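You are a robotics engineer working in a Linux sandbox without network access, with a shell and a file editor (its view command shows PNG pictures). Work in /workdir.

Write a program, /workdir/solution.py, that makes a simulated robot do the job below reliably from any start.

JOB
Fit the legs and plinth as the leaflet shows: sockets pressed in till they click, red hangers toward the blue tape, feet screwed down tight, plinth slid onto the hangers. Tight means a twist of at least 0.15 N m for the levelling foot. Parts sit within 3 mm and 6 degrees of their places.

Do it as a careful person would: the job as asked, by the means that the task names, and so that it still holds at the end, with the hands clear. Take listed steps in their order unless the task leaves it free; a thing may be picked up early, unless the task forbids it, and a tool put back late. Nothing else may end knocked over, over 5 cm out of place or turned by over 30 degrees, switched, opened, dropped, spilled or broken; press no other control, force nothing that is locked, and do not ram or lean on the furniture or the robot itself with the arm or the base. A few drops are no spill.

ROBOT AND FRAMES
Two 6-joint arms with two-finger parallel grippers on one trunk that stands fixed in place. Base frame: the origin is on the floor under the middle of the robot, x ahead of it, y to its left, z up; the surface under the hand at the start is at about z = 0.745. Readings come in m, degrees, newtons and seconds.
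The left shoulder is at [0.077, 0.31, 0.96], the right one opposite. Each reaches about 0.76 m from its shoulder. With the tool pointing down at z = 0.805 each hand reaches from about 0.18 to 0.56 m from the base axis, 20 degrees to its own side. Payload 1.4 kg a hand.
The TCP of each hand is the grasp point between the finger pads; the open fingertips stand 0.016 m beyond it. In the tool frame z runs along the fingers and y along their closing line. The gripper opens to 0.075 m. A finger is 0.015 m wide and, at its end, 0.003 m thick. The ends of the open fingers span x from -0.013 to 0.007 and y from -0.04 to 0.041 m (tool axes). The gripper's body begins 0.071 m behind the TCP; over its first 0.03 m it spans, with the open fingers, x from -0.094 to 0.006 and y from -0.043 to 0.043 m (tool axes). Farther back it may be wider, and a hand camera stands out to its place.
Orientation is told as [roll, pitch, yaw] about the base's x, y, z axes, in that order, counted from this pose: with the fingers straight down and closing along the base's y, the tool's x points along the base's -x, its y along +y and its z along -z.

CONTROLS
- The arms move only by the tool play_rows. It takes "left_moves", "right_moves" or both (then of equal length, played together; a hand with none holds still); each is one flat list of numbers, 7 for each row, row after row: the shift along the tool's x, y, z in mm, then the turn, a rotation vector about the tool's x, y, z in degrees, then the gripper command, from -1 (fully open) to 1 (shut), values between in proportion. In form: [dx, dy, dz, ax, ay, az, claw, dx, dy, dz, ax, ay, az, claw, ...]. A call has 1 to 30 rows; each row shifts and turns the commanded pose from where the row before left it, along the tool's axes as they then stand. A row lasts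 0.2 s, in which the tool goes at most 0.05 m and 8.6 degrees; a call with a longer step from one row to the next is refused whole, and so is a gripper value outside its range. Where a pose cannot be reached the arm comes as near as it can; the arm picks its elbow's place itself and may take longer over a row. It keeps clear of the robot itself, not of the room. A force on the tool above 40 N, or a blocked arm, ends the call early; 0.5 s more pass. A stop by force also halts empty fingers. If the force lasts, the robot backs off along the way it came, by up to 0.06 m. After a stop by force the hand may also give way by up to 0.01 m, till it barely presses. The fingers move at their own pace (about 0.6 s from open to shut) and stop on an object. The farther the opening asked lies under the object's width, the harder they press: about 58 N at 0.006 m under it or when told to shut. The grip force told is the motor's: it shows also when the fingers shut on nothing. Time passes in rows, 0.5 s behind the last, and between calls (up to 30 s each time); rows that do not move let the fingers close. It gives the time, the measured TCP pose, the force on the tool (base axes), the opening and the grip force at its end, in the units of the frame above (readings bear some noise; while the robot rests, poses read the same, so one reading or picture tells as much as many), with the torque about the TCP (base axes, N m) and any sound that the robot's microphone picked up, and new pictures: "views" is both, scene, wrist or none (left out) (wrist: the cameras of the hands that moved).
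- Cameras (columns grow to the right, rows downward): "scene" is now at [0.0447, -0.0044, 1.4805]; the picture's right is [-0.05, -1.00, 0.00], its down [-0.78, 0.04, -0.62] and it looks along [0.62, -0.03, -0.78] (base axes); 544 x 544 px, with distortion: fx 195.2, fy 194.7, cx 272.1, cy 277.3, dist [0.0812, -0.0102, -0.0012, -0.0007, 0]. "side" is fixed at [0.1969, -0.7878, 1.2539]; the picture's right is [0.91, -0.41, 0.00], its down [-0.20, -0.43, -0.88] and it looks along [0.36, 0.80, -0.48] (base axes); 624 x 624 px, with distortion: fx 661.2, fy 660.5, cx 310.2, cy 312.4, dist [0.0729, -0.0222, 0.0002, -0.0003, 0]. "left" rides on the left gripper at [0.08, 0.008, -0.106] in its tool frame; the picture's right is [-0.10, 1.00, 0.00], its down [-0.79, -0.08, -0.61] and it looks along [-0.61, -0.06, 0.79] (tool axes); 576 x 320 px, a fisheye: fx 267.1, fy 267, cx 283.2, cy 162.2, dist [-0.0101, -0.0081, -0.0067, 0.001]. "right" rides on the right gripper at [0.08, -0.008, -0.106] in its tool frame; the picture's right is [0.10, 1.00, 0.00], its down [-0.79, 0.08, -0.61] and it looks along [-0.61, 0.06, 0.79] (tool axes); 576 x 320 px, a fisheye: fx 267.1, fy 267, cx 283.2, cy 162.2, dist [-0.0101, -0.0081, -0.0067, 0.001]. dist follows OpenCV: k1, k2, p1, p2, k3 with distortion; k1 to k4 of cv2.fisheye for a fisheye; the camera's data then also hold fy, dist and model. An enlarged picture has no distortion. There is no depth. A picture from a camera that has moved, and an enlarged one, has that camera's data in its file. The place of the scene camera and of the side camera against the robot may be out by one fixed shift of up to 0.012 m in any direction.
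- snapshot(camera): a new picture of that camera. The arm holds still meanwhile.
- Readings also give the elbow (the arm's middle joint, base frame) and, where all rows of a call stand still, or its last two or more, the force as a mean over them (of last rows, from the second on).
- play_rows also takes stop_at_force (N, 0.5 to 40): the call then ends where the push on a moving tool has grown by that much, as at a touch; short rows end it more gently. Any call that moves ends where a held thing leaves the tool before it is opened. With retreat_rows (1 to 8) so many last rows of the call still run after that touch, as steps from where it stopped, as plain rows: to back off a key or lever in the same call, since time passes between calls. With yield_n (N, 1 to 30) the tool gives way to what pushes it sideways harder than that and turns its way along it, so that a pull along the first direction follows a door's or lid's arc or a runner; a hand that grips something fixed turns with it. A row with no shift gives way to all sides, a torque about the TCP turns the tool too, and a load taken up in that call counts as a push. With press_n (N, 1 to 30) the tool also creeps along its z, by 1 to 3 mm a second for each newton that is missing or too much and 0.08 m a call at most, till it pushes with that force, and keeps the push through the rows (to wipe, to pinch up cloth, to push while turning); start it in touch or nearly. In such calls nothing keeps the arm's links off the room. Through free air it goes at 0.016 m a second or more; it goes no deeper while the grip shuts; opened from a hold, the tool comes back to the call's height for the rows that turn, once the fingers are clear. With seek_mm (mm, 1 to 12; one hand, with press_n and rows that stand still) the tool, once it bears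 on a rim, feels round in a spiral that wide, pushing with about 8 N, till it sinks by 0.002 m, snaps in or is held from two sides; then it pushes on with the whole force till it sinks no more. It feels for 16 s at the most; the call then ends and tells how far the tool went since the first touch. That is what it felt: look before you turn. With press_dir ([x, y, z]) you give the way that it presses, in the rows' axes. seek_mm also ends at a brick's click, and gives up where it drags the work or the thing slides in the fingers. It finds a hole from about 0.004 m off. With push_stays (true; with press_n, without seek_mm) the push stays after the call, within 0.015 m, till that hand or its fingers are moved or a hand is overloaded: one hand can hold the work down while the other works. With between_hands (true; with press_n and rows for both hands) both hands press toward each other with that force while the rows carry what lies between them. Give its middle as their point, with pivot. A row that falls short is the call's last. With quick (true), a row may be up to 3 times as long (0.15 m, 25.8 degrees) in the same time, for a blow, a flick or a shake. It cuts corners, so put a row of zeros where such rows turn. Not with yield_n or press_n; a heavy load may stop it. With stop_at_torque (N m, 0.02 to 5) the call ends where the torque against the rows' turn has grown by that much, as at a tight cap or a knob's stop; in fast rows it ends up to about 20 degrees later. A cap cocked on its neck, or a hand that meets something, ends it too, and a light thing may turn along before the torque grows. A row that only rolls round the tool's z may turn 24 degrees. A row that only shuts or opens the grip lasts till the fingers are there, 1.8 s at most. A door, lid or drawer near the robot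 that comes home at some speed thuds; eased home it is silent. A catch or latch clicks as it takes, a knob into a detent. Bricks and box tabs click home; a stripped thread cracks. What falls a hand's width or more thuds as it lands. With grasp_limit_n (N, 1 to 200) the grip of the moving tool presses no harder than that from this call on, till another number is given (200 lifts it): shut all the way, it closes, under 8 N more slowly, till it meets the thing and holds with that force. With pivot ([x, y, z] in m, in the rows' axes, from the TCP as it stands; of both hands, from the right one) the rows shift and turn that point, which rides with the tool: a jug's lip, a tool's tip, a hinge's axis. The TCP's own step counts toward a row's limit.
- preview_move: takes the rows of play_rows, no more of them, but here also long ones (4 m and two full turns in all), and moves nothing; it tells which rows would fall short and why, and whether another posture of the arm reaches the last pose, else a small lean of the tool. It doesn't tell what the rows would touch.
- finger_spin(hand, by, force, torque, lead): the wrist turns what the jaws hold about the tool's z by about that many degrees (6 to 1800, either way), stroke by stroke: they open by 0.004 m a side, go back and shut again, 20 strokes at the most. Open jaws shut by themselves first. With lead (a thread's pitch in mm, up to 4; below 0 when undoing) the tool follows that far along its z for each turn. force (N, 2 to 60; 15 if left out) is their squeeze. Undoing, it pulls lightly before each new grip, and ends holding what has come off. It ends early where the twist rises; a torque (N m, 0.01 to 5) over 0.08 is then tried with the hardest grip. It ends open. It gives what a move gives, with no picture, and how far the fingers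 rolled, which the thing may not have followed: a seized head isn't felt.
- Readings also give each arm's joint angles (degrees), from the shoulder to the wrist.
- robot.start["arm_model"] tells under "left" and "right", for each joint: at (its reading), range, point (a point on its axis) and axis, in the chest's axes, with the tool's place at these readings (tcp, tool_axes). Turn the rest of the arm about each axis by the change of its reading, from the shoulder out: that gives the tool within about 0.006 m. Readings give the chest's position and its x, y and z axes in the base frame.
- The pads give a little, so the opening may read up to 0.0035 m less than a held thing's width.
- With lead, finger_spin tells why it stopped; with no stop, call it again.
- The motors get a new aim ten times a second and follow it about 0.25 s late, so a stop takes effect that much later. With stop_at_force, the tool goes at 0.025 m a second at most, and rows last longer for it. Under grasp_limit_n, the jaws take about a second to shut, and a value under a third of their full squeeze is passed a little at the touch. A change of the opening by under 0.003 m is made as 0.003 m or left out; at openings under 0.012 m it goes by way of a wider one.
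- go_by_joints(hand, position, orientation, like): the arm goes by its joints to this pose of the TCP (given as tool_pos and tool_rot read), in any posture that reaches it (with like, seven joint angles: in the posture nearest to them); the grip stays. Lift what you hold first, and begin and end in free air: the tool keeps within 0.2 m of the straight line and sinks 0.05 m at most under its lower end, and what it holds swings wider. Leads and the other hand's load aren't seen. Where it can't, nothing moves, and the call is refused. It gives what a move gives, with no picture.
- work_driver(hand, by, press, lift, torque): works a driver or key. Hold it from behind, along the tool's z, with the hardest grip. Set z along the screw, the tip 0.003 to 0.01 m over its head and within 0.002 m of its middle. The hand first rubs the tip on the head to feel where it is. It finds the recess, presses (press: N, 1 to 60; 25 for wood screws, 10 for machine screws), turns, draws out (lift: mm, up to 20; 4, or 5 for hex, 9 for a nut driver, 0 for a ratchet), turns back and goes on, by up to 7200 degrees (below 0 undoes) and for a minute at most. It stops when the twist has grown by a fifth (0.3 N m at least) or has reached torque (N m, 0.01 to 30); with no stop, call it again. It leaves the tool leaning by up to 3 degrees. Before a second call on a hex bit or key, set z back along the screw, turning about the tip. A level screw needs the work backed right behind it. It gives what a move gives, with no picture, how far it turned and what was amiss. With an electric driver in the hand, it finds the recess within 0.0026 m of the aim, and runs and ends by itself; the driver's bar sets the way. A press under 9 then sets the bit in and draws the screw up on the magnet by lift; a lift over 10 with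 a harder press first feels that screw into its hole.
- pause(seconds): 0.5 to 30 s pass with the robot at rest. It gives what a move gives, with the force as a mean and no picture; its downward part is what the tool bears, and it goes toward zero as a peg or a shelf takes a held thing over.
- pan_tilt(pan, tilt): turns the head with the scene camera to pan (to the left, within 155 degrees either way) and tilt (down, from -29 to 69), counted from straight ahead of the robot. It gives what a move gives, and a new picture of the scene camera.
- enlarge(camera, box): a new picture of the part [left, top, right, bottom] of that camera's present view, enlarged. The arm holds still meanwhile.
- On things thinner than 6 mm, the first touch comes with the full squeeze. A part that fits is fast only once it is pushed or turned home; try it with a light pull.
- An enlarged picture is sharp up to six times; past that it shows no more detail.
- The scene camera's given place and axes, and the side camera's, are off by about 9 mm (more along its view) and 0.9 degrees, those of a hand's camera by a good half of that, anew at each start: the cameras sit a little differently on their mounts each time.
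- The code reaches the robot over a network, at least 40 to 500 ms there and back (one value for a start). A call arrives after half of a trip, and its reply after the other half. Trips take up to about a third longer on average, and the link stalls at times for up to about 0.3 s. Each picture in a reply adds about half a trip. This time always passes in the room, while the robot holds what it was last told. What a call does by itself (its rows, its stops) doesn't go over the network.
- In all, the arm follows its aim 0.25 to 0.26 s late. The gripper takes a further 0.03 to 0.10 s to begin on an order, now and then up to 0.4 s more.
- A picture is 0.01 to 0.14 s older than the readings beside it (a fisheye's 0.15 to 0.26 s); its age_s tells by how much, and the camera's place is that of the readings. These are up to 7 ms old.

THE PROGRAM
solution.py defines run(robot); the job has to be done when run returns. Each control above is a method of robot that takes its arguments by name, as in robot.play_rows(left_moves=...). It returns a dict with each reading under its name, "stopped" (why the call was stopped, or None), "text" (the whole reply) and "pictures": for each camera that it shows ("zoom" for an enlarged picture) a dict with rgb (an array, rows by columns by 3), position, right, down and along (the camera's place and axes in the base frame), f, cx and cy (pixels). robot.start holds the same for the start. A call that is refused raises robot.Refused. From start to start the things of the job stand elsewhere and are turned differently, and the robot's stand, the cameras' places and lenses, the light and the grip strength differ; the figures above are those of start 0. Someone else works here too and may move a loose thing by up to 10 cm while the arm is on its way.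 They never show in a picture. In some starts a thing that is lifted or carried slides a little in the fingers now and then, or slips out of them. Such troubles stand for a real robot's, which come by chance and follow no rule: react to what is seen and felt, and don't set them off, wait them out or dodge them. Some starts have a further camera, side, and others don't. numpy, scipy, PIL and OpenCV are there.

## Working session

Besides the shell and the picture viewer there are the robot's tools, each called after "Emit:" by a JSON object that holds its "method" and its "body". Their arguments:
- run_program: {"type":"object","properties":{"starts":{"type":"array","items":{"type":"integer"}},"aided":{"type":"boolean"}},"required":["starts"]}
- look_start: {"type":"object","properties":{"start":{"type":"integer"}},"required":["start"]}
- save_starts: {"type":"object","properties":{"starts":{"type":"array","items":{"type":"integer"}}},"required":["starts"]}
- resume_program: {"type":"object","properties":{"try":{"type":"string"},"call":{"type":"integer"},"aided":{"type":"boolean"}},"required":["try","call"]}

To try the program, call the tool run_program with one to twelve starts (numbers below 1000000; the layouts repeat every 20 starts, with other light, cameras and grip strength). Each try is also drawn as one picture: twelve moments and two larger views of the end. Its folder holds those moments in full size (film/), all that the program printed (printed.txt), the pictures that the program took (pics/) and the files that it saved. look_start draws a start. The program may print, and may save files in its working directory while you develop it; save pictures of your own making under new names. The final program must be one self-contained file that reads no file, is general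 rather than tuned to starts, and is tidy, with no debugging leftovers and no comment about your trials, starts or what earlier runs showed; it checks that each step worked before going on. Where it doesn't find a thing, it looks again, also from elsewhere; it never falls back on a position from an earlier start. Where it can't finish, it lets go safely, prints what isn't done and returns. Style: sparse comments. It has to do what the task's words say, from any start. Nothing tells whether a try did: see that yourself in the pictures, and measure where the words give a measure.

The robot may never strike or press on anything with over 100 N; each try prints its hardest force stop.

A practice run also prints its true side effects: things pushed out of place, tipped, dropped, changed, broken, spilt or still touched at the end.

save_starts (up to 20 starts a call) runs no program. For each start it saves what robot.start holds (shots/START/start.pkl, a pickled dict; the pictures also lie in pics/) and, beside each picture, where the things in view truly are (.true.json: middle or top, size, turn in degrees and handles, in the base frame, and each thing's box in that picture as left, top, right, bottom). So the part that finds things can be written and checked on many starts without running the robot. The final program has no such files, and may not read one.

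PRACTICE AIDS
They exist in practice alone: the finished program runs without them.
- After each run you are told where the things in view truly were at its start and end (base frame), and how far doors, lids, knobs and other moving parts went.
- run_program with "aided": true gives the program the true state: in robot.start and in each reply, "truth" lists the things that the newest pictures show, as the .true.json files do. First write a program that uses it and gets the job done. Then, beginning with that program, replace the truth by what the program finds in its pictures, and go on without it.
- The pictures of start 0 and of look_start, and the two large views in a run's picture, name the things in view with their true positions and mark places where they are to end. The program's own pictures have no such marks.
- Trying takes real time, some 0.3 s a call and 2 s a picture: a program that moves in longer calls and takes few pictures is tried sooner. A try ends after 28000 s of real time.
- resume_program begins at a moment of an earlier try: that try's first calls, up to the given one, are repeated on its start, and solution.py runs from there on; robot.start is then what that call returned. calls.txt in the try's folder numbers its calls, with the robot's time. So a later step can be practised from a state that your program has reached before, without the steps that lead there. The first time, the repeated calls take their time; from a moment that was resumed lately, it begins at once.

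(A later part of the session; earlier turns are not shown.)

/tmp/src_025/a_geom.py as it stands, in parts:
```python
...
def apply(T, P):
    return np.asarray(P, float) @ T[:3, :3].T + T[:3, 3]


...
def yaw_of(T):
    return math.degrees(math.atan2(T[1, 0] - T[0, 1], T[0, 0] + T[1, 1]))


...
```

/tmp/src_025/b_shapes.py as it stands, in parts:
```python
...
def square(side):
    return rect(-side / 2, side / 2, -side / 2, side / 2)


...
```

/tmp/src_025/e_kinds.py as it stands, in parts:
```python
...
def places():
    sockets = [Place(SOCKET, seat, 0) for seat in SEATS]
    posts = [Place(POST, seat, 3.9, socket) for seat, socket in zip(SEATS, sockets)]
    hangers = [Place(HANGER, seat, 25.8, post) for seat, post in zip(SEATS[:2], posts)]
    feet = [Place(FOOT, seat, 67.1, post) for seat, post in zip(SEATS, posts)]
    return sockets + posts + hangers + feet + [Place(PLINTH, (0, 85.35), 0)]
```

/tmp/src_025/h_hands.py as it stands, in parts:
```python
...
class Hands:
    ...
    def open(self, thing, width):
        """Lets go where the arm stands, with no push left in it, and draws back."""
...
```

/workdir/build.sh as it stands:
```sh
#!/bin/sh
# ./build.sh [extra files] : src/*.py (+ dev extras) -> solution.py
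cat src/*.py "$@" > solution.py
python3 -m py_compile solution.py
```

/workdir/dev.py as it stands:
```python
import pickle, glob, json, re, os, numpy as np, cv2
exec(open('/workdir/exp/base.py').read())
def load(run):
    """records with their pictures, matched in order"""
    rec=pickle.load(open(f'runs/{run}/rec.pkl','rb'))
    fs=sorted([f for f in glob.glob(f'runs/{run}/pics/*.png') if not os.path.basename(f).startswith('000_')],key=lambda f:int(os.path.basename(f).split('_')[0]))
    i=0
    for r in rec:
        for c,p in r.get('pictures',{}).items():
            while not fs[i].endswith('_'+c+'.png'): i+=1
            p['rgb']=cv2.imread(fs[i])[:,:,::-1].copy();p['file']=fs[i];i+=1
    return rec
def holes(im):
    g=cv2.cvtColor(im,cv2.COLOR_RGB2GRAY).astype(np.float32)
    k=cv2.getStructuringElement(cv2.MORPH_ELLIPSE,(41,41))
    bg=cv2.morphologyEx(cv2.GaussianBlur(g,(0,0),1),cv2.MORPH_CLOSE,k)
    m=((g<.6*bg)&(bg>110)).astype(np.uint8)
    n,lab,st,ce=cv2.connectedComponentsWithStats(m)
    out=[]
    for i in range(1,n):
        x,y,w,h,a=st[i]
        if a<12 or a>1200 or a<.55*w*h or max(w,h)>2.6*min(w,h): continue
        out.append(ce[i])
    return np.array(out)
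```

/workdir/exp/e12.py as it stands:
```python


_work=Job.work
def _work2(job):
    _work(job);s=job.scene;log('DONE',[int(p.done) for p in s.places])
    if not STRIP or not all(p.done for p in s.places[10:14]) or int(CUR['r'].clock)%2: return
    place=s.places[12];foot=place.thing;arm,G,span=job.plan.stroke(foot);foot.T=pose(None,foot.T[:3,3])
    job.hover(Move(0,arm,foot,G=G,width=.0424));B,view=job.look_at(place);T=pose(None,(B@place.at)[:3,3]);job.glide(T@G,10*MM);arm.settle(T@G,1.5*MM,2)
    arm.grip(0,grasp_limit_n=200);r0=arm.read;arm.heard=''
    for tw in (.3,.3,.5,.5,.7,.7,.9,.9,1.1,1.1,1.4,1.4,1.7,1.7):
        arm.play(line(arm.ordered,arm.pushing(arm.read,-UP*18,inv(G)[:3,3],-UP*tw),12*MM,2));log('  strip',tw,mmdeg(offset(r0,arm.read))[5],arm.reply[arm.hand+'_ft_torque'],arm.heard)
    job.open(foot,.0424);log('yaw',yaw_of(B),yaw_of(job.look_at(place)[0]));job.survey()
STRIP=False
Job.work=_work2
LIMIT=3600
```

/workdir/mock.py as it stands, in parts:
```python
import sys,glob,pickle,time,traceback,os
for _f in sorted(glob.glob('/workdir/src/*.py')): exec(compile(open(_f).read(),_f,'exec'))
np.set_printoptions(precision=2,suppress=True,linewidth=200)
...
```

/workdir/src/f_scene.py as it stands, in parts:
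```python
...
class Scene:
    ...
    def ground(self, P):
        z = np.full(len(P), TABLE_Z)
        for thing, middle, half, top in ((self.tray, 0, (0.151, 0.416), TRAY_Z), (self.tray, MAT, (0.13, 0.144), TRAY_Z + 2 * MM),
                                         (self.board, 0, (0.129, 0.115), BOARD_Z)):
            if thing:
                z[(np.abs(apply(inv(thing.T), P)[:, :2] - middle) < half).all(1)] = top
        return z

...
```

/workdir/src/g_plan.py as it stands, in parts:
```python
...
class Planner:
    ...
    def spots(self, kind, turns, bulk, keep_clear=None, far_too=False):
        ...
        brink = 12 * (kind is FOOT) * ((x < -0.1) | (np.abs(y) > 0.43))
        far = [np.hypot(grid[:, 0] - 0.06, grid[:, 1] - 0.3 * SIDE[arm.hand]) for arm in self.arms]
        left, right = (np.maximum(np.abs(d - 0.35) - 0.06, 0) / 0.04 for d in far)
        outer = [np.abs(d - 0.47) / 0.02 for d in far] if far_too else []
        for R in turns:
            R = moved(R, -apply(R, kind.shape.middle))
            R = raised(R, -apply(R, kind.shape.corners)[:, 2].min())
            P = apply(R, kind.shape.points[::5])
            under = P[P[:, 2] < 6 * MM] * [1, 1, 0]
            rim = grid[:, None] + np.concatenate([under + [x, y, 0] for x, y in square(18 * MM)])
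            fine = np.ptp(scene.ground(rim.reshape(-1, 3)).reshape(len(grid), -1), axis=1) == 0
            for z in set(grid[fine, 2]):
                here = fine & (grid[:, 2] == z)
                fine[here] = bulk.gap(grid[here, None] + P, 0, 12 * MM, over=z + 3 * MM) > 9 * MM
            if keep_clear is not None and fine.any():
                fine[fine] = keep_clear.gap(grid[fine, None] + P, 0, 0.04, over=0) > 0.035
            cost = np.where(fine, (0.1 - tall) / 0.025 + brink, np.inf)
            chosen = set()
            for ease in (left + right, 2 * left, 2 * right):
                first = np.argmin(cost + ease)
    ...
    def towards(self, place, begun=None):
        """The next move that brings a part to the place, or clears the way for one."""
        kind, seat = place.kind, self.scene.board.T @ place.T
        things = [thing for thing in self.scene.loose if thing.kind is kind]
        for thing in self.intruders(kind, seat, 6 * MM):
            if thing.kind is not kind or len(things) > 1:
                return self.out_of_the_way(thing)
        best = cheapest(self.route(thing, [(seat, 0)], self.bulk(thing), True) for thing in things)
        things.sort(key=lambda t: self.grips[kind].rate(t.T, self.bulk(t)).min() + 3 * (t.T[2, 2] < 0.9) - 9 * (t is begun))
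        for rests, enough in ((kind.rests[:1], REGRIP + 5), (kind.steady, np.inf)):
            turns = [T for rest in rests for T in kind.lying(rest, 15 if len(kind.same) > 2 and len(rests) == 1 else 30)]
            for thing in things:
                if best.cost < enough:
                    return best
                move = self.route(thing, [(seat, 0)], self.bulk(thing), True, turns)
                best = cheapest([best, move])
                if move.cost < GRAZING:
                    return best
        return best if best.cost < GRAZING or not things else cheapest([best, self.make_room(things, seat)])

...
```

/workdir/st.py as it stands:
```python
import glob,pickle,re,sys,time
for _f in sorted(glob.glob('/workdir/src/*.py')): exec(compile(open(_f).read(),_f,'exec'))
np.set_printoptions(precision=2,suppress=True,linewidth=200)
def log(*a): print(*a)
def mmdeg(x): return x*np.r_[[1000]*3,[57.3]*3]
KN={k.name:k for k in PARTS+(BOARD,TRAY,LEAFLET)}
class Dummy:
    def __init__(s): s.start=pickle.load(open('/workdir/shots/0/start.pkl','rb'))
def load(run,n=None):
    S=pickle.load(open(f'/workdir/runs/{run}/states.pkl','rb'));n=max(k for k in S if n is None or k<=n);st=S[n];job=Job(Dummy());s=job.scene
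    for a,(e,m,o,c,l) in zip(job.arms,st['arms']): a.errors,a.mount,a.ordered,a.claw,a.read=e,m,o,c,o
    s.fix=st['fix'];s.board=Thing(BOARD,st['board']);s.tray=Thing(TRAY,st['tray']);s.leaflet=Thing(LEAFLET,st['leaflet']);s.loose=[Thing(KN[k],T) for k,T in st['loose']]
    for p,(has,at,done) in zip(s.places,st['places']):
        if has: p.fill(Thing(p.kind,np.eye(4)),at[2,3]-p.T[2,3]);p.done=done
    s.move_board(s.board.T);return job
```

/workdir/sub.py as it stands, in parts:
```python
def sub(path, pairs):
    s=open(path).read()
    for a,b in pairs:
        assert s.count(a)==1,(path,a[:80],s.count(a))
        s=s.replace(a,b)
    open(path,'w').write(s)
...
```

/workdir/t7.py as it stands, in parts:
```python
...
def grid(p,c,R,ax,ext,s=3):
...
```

```bash
cd /workdir; (python3 mock.py 7 4 5 9 12 0 1 2 3 6 > /tmp/m1.txt 2>&1 &) ; python3 mock.py 14 8 10 11 13 15 16 17 18 19 > /tmp/m2.txt 2>&1; sleep 20; cat /tmp/m1.txt /tmp/m2.txt | cut -c1-220 | tail -50
```

```text
7 31s sim 1380 calls 835 pics 234 done 15: Lso1 Lso1 Lso1 Lso~8 Lso1 Lpo1 Lpo0 Lpo0 Lpo~34 Lpo0 Rha~12 Lha3 Lha10 Rfo5 Lfo8 Rfo1 Rfo~24 Lfo3 Lfo6 Rpl~13 Lpl6
4 30s sim 1408 calls 863 pics 241 done 15: Lso1 Lso1 Lso6 Lso5 Lpo3 Lpo8 Lpo0 Lpo1 Lha14 Rha~9 Lha2 Rfo~18 Lfo4 Rfo4 Rfo6 Rfo1 Rpl~32 Lpl~24 Lpl~13 Lpl0
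5 31s sim 1467 calls 876 pics 249 done 15: Lso1 Lso1 Lpo~0 Lfo~3 DRAG left [-80.  40.   0.   0.   0.   0.] Lso1 Lso5 Lpo2 Lpo0 Lpo0 Lpo~25 Lpo12 Lha10 Rha~13 Lha2 Lfo4 Lfo1 Rfo2 Rfo~22 Lfo1 Rpl~50 Lpl~42 Lpl10
9 30s sim 1327 calls 810 pics 231 done 15: Lso0 Lso1 Lso11 Lso9 Lpo0 Lpo2 Lpo0 Lpo~23 Lpo0 Lha8 Rha~18 Rha6 Lfo2 Lfo4 Rfo12 Rfo1 Rpl~23 Lpl~16 Lpl3
12 28s sim 1473 calls 878 pics 247 done 15: Lso1 Lso0 Lpo~0 Rpo~0 DRAG right [-80.  40.   0.   0.   0. -10.] Lso2 Lso1 Lpo0 Rpo0 Lpo0 Lpo0 Rha~10 Lha2 Rha~11 Rha3 Rfo~15 Lfo1 Rfo2 Rfo9 Rfo2 Rpl~35 Rpl~25 Rpl12
0 23s sim 1324 calls 810 pics 239 done 15: Lso7 Lso1 DRAG right [-80.  20.   0.   0.   0. -20.] Lso~13 Rso1 Lso15 Lpo3 Lpo8 Lpo0 Lpo2 Rha~14 Lha6 Rha2 Rfo19 Rfo1 Rfo10 Rfo4 Rpl9
1 35s sim 1494 calls 915 pics 257 done 15: Lso1 Lso~10 Rso1 Rha~1 DRAG right [-80.  20.   0.   0.   0. -20.] Lso~8 Rso1 Lso9 Lpo8 Lpo~8 Rpo0 Lpo5 Lpo~39 Lpo~18 Rpo0 Rha~21 Lha12 Rha3 Rfo18 Rfo2 Rfo6 Rfo1 Rpl12
2 25s sim 1391 calls 841 pics 243 done 15: Lso0 Lso10 Rha~1 DRAG right [-80. -20.   0.   0.   0. -10.] Lso~8 Rso1 Lso6 Lpo3 Rpo2 Lpo0 Lpo4 Rha~14 Lha6 Rha13 Rfo5 Rfo1 Rfo4 Rfo4 Rpl4
3 26s sim 1324 calls 802 pics 237 done 15: Lso0 Lso1 Rpo~0 Rfo~1 DRAG right [-80. -40.   0.   0.   0.  20.] Lso1 Lso12 Rpo0 Lpo0 Lpo3 Lpo0 Rha8 Rha~19 Rha3 Rfo0 Rfo2 Rfo0 Rfo0 Rpl2
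6 26s sim 1333 calls 800 pics 237 done 15: Lso0 Lso0 Lpo~0 Lso~3 DRAG left [-80.   0.   0.   0.   0. -20.] Lso1 Lso3 Lpo0 Lpo0 Lpo0 Lpo0 Lha6 Rha2 Rfo~15 Lfo1 Rfo1 Rfo10 Rfo1 Rpl5
14 32s sim 1476 calls 895 pics 253 done 15: Rso1 Lso~10 Rso1 Rfo~0 Rha~1 Rfo~2 DRAG right [-80. -40.   0.   0.   0.   0.] Lso12 Lso~10 Rso1 Rpo11 Lpo12 Lpo~13 Rpo0 Lpo~17 Rpo0 Rha2 Rha~12 Rha4 Rfo1 Rfo3 Rfo0 Rfo9 Rpl~16 
8 29s sim 1442 calls 860 pics 245 done 15: Lso1 Lso4 Lpo~0 Rfo~1 Rfo~2 DRAG right [-80. -40.   0.   0.   0.   0.] Lso2 Lso~9 Rso1 Lpo~8 Rpo0 Lpo1 Lpo4 Lpo2 Rha2 Rha4 Rfo0 Rfo4 Rfo0 Rfo~129 Rfo1 Rpl3
10 27s sim 1416 calls 838 pics 241 done 15: Lso0 Lso2 Rha~1 Rfo~1 Rfo~3 DRAG right [-80. -40.   0.   0.   0.   0.] Lso1 Lso12 Lpo~7 Rpo0 Lpo0 Lpo2 Lpo0 Rha2 Rha~10 Lha2 Rfo0 Rfo4 Rfo0 Rfo1 Rpl4
11 29s sim 1385 calls 834 pics 241 done 15: Lso0 Lso2 Lfo~0 DRAG right [-80. -40.   0.   0.   0.   0.] Lso1 Lso10 Lpo11 Lpo0 Lpo~22 HIT leaflet -2 ['fetch', 'take'] Rpo13 Lpo~34 HIT leaflet -2 ['fetch', 'glide'] HIT leaf
13 23s sim 1344 calls 809 pics 239 done 15: Lso0 Lso1 Lpo~0 DRAG left [-80. -40.   0.   0.   0. -20.] Lso8 Lso~14 Lso1 Lpo1 Lpo4 Lpo0 Lpo0 Rha~11 Lha3 Rha8 Lfo4 Rfo1 Rfo9 Rfo7 Rpl9
15 21s sim 1291 calls 786 pics 227 done 15: Lso0 Lso0 Lso2 Lso~12 Lso1 Lpo0 Lpo1 Lpo0 Lpo0 Rha7 Rha~8 Rha1 Lfo6 Rfo3 Rfo3 Rfo3 Rpl0
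16 32s sim 1421 calls 845 pics 243 done 15: Lso0 Lso0 Lfo~1 Lfo~1 DRAG right [-80. -40.   0.   0.   0.   0.] Lso4 Lso0 Lpo0 Lpo8 Lpo~18 Lpo0 Lpo~28 Rpo~17 Rpo0 Rha9 Rha8 Lfo1 Rfo0 Lfo0 Rfo~21 Lfo3 Rpl1
17 22s sim 1313 calls 791 pics 235 done 15: Lso0 Lso0 DRAG right [-80.   0.   0.   0.   0. -20.] Lso1 Lso~12 Lso1 Lpo0 Lpo1 Lpo0 Lpo~17 Lpo0 Lha2 Rha9 Lfo13 Rfo1 Rfo9 Rfo4 Rpl6
18 27s sim 1386 calls 832 pics 241 done 15: Lso2 Lso0 Rpo~0 Rfo~1 Rha~3 DRAG right [-80. -40.   0.   0.   0.   0.] Lso~8 Rso1 Lso2 Lpo0 Rpo0 Lpo0 Lpo3 Rha7 Rha9 Rfo4 Rfo0 Rfo1 Rfo1 Rpl4
19 28s sim 1393 calls 835 pics 241 done 15: Lso0 Lso0 Rha~1 Rfo~1 Lfo~3 DRAG right [-80. -40.   0.   0.   0.   0.] Lso0 Lso~136 Lso~128 Rso1 Lpo4 Lpo0 Lpo0 Lpo0 Rha1 Rha10 Rfo0 Lfo1 Rfo0 Rfo1 Rpl1
```

```bash
cd /workdir && grep -n "src" mock.py | head -3; sed 's#/workdir/src/#/tmp/src_025/#; s#'"'"'src/#'"'"'/tmp/src_025/#' mock.py > /tmp/mock_old.py; grep -n "src" /tmp/mock_old.py | head -3; (python3 /tmp/mock_old.py 19 8 11 > /tmp/m3.txt 2>&1 &); python3 /tmp/mock_old.py 5 4 14 > /tmp/m4.txt 2>&1; sleep 8; cat /tmp/m3.txt /tmp/m4.txt | cut -c1-420; grep "^11\|^14" /tmp/m2.txt
```

```text
2:for _f in sorted(glob.glob('/workdir/src/*.py')): exec(compile(open(_f).read(),_f,'exec'))
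2:for _f in sorted(glob.glob('/tmp/src_025/*.py')): exec(compile(open(_f).read(),_f,'exec'))
19 29s sim 1393 calls 835 pics 241 done 15: Lso0 Lso0 Rha~1 Rfo~1 Lfo~3 DRAG right [-80. -40.   0.   0.   0.   0.] Lso0 Lso~136 Lso~128 Rso1 Lpo4 Lpo0 Lpo0 Lpo0 Rha1 Rha10 Rfo0 Lfo1 Rfo0 Rfo1 Rpl1
8 29s sim 1442 calls 860 pics 245 done 15: Lso1 Lso4 Lpo~0 Rfo~1 Rfo~2 DRAG right [-80. -40.   0.   0.   0.   0.] Lso2 Lso~9 Rso1 Lpo~8 Rpo0 Lpo1 Lpo4 Lpo2 Rha2 Rha4 Rfo0 Rfo4 Rfo0 Rfo~129 Rfo1 Rpl3
11 30s sim 1384 calls 834 pics 241 done 15: Lso0 Lso2 Lfo~0 DRAG right [-80. -40.   0.   0.   0.   0.] Lso1 Lso10 Lpo11 Lpo0 Lpo~22 HIT leaflet -2 ['fetch', 'take'] Rpo13 Lpo~34 HIT leaflet -2 ['fetch', 'glide'] HIT leaflet -2 ['put_down', 'travel'] Lpo~16 Lpo0 Rha6 Rha~10 Lha2 Rfo0 Lfo1 Rfo0 Rfo4 Rpl4
5 32s sim 1439 calls 861 pics 247 done 15: Lso1 Lso1 Lpo~0 Lfo~3 DRAG left [-80.  40.   0.   0.   0.   0.] Lso1 Lso5 Lpo2 Lpo0 Lpo0 Lpo~25 Lpo12 Lha10 Rha~13 Lha2 Lfo4 Lfo1 Rfo2 Rfo~22 Lfo1 Rpl~18 Lpl11
4 29s sim 1353 calls 835 pics 237 done 15: Lso1 Lso1 Lso6 Lso5 Lpo3 Lpo8 Lpo0 Lpo1 Lha14 Rha~9 Lha2 Rfo~18 Lfo4 Rfo4 Rfo6 Rfo1 Rpl~15 Lpl8
14 31s sim 1476 calls 895 pics 253 done 15: Rso1 Lso~10 Rso1 Rfo~0 Rha~1 Rfo~2 DRAG right [-80. -40.   0.   0.   0.   0.] Lso12 Lso~10 Rso1 Rpo11 Lpo12 Lpo~13 Rpo0 Lpo~17 Rpo0 Rha2 Rha~12 Rha4 Rfo1 Rfo3 Rfo0 Rfo9 Rpl~16 Rpl3
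14 32s sim 1476 calls 895 pics 253 done 15: Rso1 Lso~10 Rso1 Rfo~0 Rha~1 Rfo~2 DRAG right [-80. -40.   0.   0.   0.   0.] Lso12 Lso~10 Rso1 Rpo11 Lpo12 Lpo~13 Rpo0 Lpo~17 Rpo0 Rha2 Rha~12 Rha4 Rfo1 Rfo3 Rfo0 Rfo9 Rpl~16 Rpl3
11 29s sim 1385 calls 834 pics 241 done 15: Lso0 Lso2 Lfo~0 DRAG right [-80. -40.   0.   0.   0.   0.] Lso1 Lso10 Lpo11 Lpo0 Lpo~22 HIT leaflet -2 ['fetch', 'take'] Rpo13 Lpo~34 HIT leaflet -2 ['fetch', 'glide'] HIT leaflet -2 ['put_down', 'travel'] Lpo~16 Lpo0 Rha6 Rha~10 Lha2 Rfo0 Lfo1 Rfo0 Rfo4 Rpl4
```

```bash
cd /workdir && cat > /tmp/m.py <<'E'
exec(open('/workdir/st.py').read())
import os
for run in ('024_start204','024_start205','024_start209','025_start212','024_start214','025_start227'):
    L=open(f'runs/{run}/log.txt').read().split('\n')
    for l in L:
        if 'MOVE' in l and 'plinth' in l: print(run,l)
    n=int([l for l in L if 'STEP plinth' in l][0].split()[0][1:])
    job=load(run,n);s=job.scene;t=[t for t in s.loose if t.kind is PLINTH][0]
    for i in range(5):
        t0=time.time();m=job.plan.towards(s.places[-1]);
        print('   ',f'{time.time()-t0:.1f}s',round(m.cost,1),m.arm.hand,m.last,np.round(apply(inv(s.tray.T),m.goal[:3,3])*1000),round(yaw_of(m.goal)))
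        t.T=m.goal
        if m.last: break
E
python3 /tmp/m.py
```

```text
024_start204 [1095 1823] MOVE right plinth 11.6 False [ 0.44 -0.31  0.76] [ 0.32 -0.18  0.75] 2.88 0.0
024_start204 [1116 1856] MOVE left plinth 4.45 True [ 0.32 -0.18  0.75] [0.44 0.15 0.77] 22.96 22.5
    0.2s 34.6 right False [ -68. -268.    0.] -120
    0.2s 27.6 left False [-65. 446.  -9.] 0
    0.0s 0.0 left True [-9. 92. 20.] -13
024_start205 [1067 1861] MOVE right plinth 17.8 False [ 0.51 -0.27  0.76] [ 0.37 -0.14  0.75] 5.78 7.5
024_start205 [1086 1891] MOVE left plinth 10.41 True [ 0.37 -0.14  0.75] [0.52 0.14 0.77] 29.35 30.0
    0.2s 47.1 right False [-123. -447.   -9.] 150
    0.2s 39.8 left False [-127.  483.   -9.] -150
    0.0s 4.7 left True [24. 32. 20.] -91
024_start209 [1225 2047] MOVE right plinth 4.97 True [ 0.39 -0.28  0.75] [0.41 0.05 0.77] 22.19 22.5
    0.0s 5.0 right True [ 30. -46.  20.] -93
025_start212 [1051 2031] MOVE right plinth 14.78 False [ 0.58 -0.39  0.75] [ 0.39 -0.23  0.75] 28.99 30.0
025_start212 [1071 2070] MOVE right plinth 4.18 True [ 0.39 -0.23  0.75] [0.45 0.04 0.77] 22.5 22.5
    0.2s 25.5 right False [-125. -484.   -9.] 0
    0.2s 14.8 right False [ -68. -268.    0.] -120
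    0.0s 4.2 right True [-7.  1. 20.] -111
024_start214 [1154 2366] MOVE right plinth 19.86 False [ 0.58 -0.5   0.75] [ 0.37 -0.57  0.74] 36.61 37.5
024_start214 [1172 2397] MOVE right plinth 7.22 True [ 0.37 -0.57  0.74] [ 0.51 -0.12  0.77] 7.35 7.5
    0.2s 19.9 right False [-125. -484.   -9.] 0
    0.0s 7.2 right True [ 27. -38.  20.] -90
025_start227 [1081 1959] MOVE right plinth 15.75 False [ 0.52 -0.3   0.75] [ 0.32 -0.12  0.75] 6.4 7.5
025_start227 [1102 1995] MOVE left plinth 7.9 True [ 0.32 -0.12  0.75] [0.49 0.12 0.77] 22.5 22.5
    0.2s 18.6 right False [  -5. -244.    0.] 0
    0.0s 10.8 left True [98.  1. 20.] -91
```

```bash
cd /workdir && python3 - <<'E'
from sub import *
sub('src/g_plan.py',[("""            under = P[P[:, 2] < 6 * MM] * [1, 1, 0]
            rim = grid[:, None] + np.concatenate([under + [x, y, 0] for x, y in square(18 * MM)])
            fine = np.ptp(scene.ground(rim.reshape(-1, 3)).reshape(len(grid), -1), axis=1) == 0
""","""            under = np.concatenate([P[P[:, 2] < 6 * MM] * [1, 1, 0] + [x, y, 0] for x, y in square(16 * MM)])
            step = scene.ground((grid[:, None] + under).reshape(-1, 3)).reshape(len(grid), -1) - grid[:, 2:]
            # The ends of a long part may stand out over lower ground, but not bear on higher.
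            fine = ((step == 0) | (step < 0) & (np.linalg.norm(under, axis=1) > 0.085)).all(1)
""")])
E
python3 /tmp/m.py | grep -v MOVE; echo; sed -i 's/kind.lying(rest, 15 if len(kind.same) > 2 and len(rests) == 1 else 30)\]/kind.lying(rest, 15 if len(kind.same) != 2 and len(rests) == 1 else 30)]/' src/g_plan.py; python3 /tmp/m.py | grep -v MOVE
```

```text
    0.5s 9.0 right False [-34.  -1.  20.] -120
    0.0s 0.0 left True [-9. 92. 20.] -13
    0.4s 16.8 right False [-77.  36.  20.] -90
    0.0s 2.7 left True [24. 32. 20.] -91
    0.0s 5.0 right True [ 30. -46.  20.] -93
    0.4s 13.6 right False [-94.  34.  20.] 60
    0.0s 2.6 left True [-7.  1. 20.] -111
    0.4s 16.7 right False [-129. -330.    0.] -90
    0.0s 4.0 right True [ 27. -38.  20.] -90
    0.4s 15.5 right False [ -65. -244.    0.] 0
    0.0s 7.7 left True [98.  1. 20.] -91

    1.1s 8.7 right False [-54.   3.  20.] -105
    0.0s 0.0 left True [-9. 92. 20.] -13
    0.8s 16.8 right False [-77.  36.  20.] -90
    0.0s 2.7 left True [24. 32. 20.] -91
    0.0s 5.0 right True [ 30. -46.  20.] -93
    1.0s 13.6 right False [-94.  34.  20.] 60
    0.0s 2.6 left True [-7.  1. 20.] -111
    0.8s 16.7 right False [ -99. -329.    0.] -105
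    0.0s 4.0 right True [ 27. -38.  20.] -90
    0.8s 15.5 right False [ -65. -244.    0.] 0
    0.0s 7.7 left True [98.  1. 20.] -91
```

```bash
cd /workdir && sed -i 's/15 if len(kind.same) != 2 and len(rests) == 1 else 30/15 if len(kind.same) > 2 and len(rests) == 1 else 30/' src/g_plan.py; (python3 mock.py 7 4 5 9 12 0 1 2 3 6 > /tmp/m1.txt 2>&1 &) ; python3 mock.py 14 8 10 11 13 15 16 17 18 19 > /tmp/m2.txt 2>&1; sleep 30; cat /tmp/m1.txt /tmp/m2.txt | sed 's/DRAG[^]]*\]/DRAG/g' | cut -c1-290
```

```text
7 31s sim 1380 calls 835 pics 234 done 15: Lso1 Lso1 Lso1 Lso~8 Lso1 Lpo1 Lpo0 Lpo0 Lpo~34 Lpo0 Rha~12 Lha3 Lha10 Rfo5 Lfo8 Rfo1 Rfo~24 Lfo3 Lfo6 Rpl~11 Lpl3
4 30s sim 1357 calls 836 pics 237 done 15: Lso1 Lso1 Lso6 Lso5 Lpo3 Lpo8 Lpo0 Lpo1 Lha14 Rha~9 Lha2 Rfo~18 Lfo4 Rfo4 Rfo6 Rfo1 Rpl~9 Lpl0
5 32s sim 1439 calls 861 pics 247 done 15: Lso1 Lso1 Lpo~0 Lfo~3 DRAG Lso1 Lso5 Lpo2 Lpo0 Lpo0 Lpo~25 Lpo12 Lha10 Rha~13 Lha2 Lfo4 Lfo1 Rfo2 Rfo~22 Lfo1 Rpl~17 Lpl4
9 31s sim 1314 calls 796 pics 229 done 15: Lso0 Lso1 Lso11 Lso9 Lpo0 Lpo2 Lpo0 Lpo~23 Lpo0 Lha8 Rha~18 Lha6 Lfo2 Lfo4 Rfo12 Rfo1 Rpl~14 Lpl7
12 29s sim 1460 calls 867 pics 245 done 15: Lso1 Lso0 Lpo~0 Rpo~0 DRAG Lso2 Lso1 Lpo0 Rpo0 Lpo0 Lpo0 Rha~10 Lha2 Rha~11 Rha3 Rfo~15 Lfo1 Rfo2 Rfo9 Rfo2 Rpl~18 Lpl8
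0 23s sim 1324 calls 810 pics 239 done 15: Lso7 Lso1 DRAG Lso~13 Rso1 Lso15 Lpo3 Lpo8 Lpo0 Lpo2 Rha~14 Lha6 Rha2 Rfo19 Rfo1 Rfo10 Rfo4 Rpl9
1 36s sim 1497 calls 915 pics 257 done 15: Lso1 Lso~9 Rso1 Rha~1 DRAG Lso~8 Rso1 Lso9 Lpo8 Lpo~8 Rpo0 Lpo5 Lpo~39 Lpo~18 Rpo0 Rha~21 Lha12 Rha3 Rfo18 Rfo2 Rfo6 Rfo1 Rpl12
2 25s sim 1391 calls 841 pics 243 done 15: Lso0 Lso10 Rha~1 DRAG Lso~8 Rso1 Lso6 Lpo3 Rpo2 Lpo0 Lpo4 Rha~14 Lha6 Rha13 Rfo5 Rfo1 Rfo4 Rfo4 Rpl4
3 26s sim 1324 calls 802 pics 237 done 15: Lso0 Lso1 Rpo~0 Rfo~1 DRAG Lso1 Lso12 Rpo0 Lpo0 Lpo3 Lpo0 Rha8 Rha~19 Rha3 Rfo0 Rfo2 Rfo0 Rfo0 Rpl2
6 25s sim 1333 calls 800 pics 237 done 15: Lso0 Lso0 Lpo~0 Lso~3 DRAG Lso1 Lso3 Lpo0 Lpo0 Lpo0 Lpo0 Lha6 Rha2 Rfo~15 Lfo1 Rfo1 Rfo10 Rfo1 Rpl5
14 32s sim 1485 calls 896 pics 253 done 15: Rso1 Lso~10 Rso1 Rfo~0 Rha~1 Rfo~2 DRAG Lso12 Lso~10 Rso1 Rpo11 Lpo12 Lpo~13 Rpo0 Lpo~16 Rpo0 Rha2 Rha~11 Rha4 Rfo1 Rfo3 Rfo0 Rfo9 Rpl~15 Rpl2
8 29s sim 1442 calls 860 pics 245 done 15: Lso1 Lso4 Lpo~0 Rfo~1 Rfo~2 DRAG Lso2 Lso~9 Rso1 Lpo~8 Rpo0 Lpo1 Lpo4 Lpo2 Rha2 Rha4 Rfo0 Rfo4 Rfo0 Rfo~129 Rfo1 Rpl3
10 28s sim 1416 calls 838 pics 241 done 15: Lso0 Lso2 Rha~1 Rfo~1 Rfo~3 DRAG Lso1 Lso12 Lpo~7 Rpo0 Lpo0 Lpo2 Lpo0 Rha2 Rha~10 Lha2 Rfo0 Rfo4 Rfo0 Rfo1 Rpl4
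11 30s sim 1384 calls 834 pics 241 done 15: Lso0 Lso2 Lfo~0 DRAG Lso1 Lso10 Lpo11 Lpo0 Lpo~22 HIT leaflet -2 ['fetch', 'take'] Rpo13 Lpo~34 HIT leaflet -2 ['fetch', 'glide'] HIT leaflet -2 ['put_down', 'travel'] Lpo~16 Lpo0 Rha6 Rha~10 Lha2 Rfo0 Lfo1 Rfo0 Rfo4 Rpl4
13 23s sim 1344 calls 809 pics 239 done 15: Lso0 Lso1 Lpo~0 DRAG Lso8 Lso~14 Lso1 Lpo1 Lpo4 Lpo0 Lpo0 Rha~11 Lha3 Rha8 Lfo4 Rfo1 Rfo9 Rfo7 Rpl9
15 21s sim 1291 calls 786 pics 227 done 15: Lso0 Lso0 Lso2 Lso~12 Lso1 Lpo0 Lpo1 Lpo0 Lpo0 Rha7 Rha~8 Rha1 Lfo6 Rfo3 Rfo3 Rfo3 Rpl0
16 32s sim 1421 calls 845 pics 243 done 15: Lso0 Lso0 Lfo~1 Lfo~1 DRAG Lso4 Lso0 Lpo0 Lpo8 Lpo~18 Lpo0 Lpo~28 Rpo~17 Rpo0 Rha9 Rha8 Lfo1 Rfo0 Lfo0 Rfo~21 Lfo3 Rpl1
17 22s sim 1313 calls 791 pics 235 done 15: Lso0 Lso0 DRAG Lso1 Lso~12 Lso1 Lpo0 Lpo1 Lpo0 Lpo~17 Lpo0 Lha2 Rha9 Lfo13 Rfo1 Rfo9 Rfo4 Rpl6
18 28s sim 1386 calls 832 pics 241 done 15: Lso2 Lso0 Rpo~0 Rfo~1 Rha~3 DRAG Lso~8 Rso1 Lso2 Lpo0 Rpo0 Lpo0 Lpo3 Rha7 Rha9 Rfo4 Rfo0 Rfo1 Rfo1 Rpl4
19 28s sim 1393 calls 835 pics 241 done 15: Lso0 Lso0 Rha~1 Rfo~1 Lfo~3 DRAG Lso0 Lso~136 Lso~128 Rso1 Lpo4 Lpo0 Lpo0 Lpo0 Rha1 Rha10 Rfo0 Lfo1 Rfo0 Rfo1 Rpl1
```

```bash
cd /workdir && rm -rf /tmp/src_027 && cp -r src /tmp/src_027 && ./build.sh exp/dev.py exp/e12.py && tail -8 solution.py
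```

```text
    job.hover(Move(0,arm,foot,G=G,width=.0424));B,view=job.look_at(place);T=pose(None,(B@place.at)[:3,3]);job.glide(T@G,10*MM);arm.settle(T@G,1.5*MM,2)
    arm.grip(0,grasp_limit_n=200);r0=arm.read;arm.heard=''
    for tw in (.3,.3,.5,.5,.7,.7,.9,.9,1.1,1.1,1.4,1.4,1.7,1.7):
        arm.play(line(arm.ordered,arm.pushing(arm.read,-UP*18,inv(G)[:3,3],-UP*tw),12*MM,2));log('  strip',tw,mmdeg(offset(r0,arm.read))[5],arm.reply[arm.hand+'_ft_torque'],arm.heard)
    job.open(foot,.0424);log('yaw',yaw_of(B),yaw_of(job.look_at(place)[0]));job.survey()
STRIP=False
Job.work=_work2
LIMIT=3600
```

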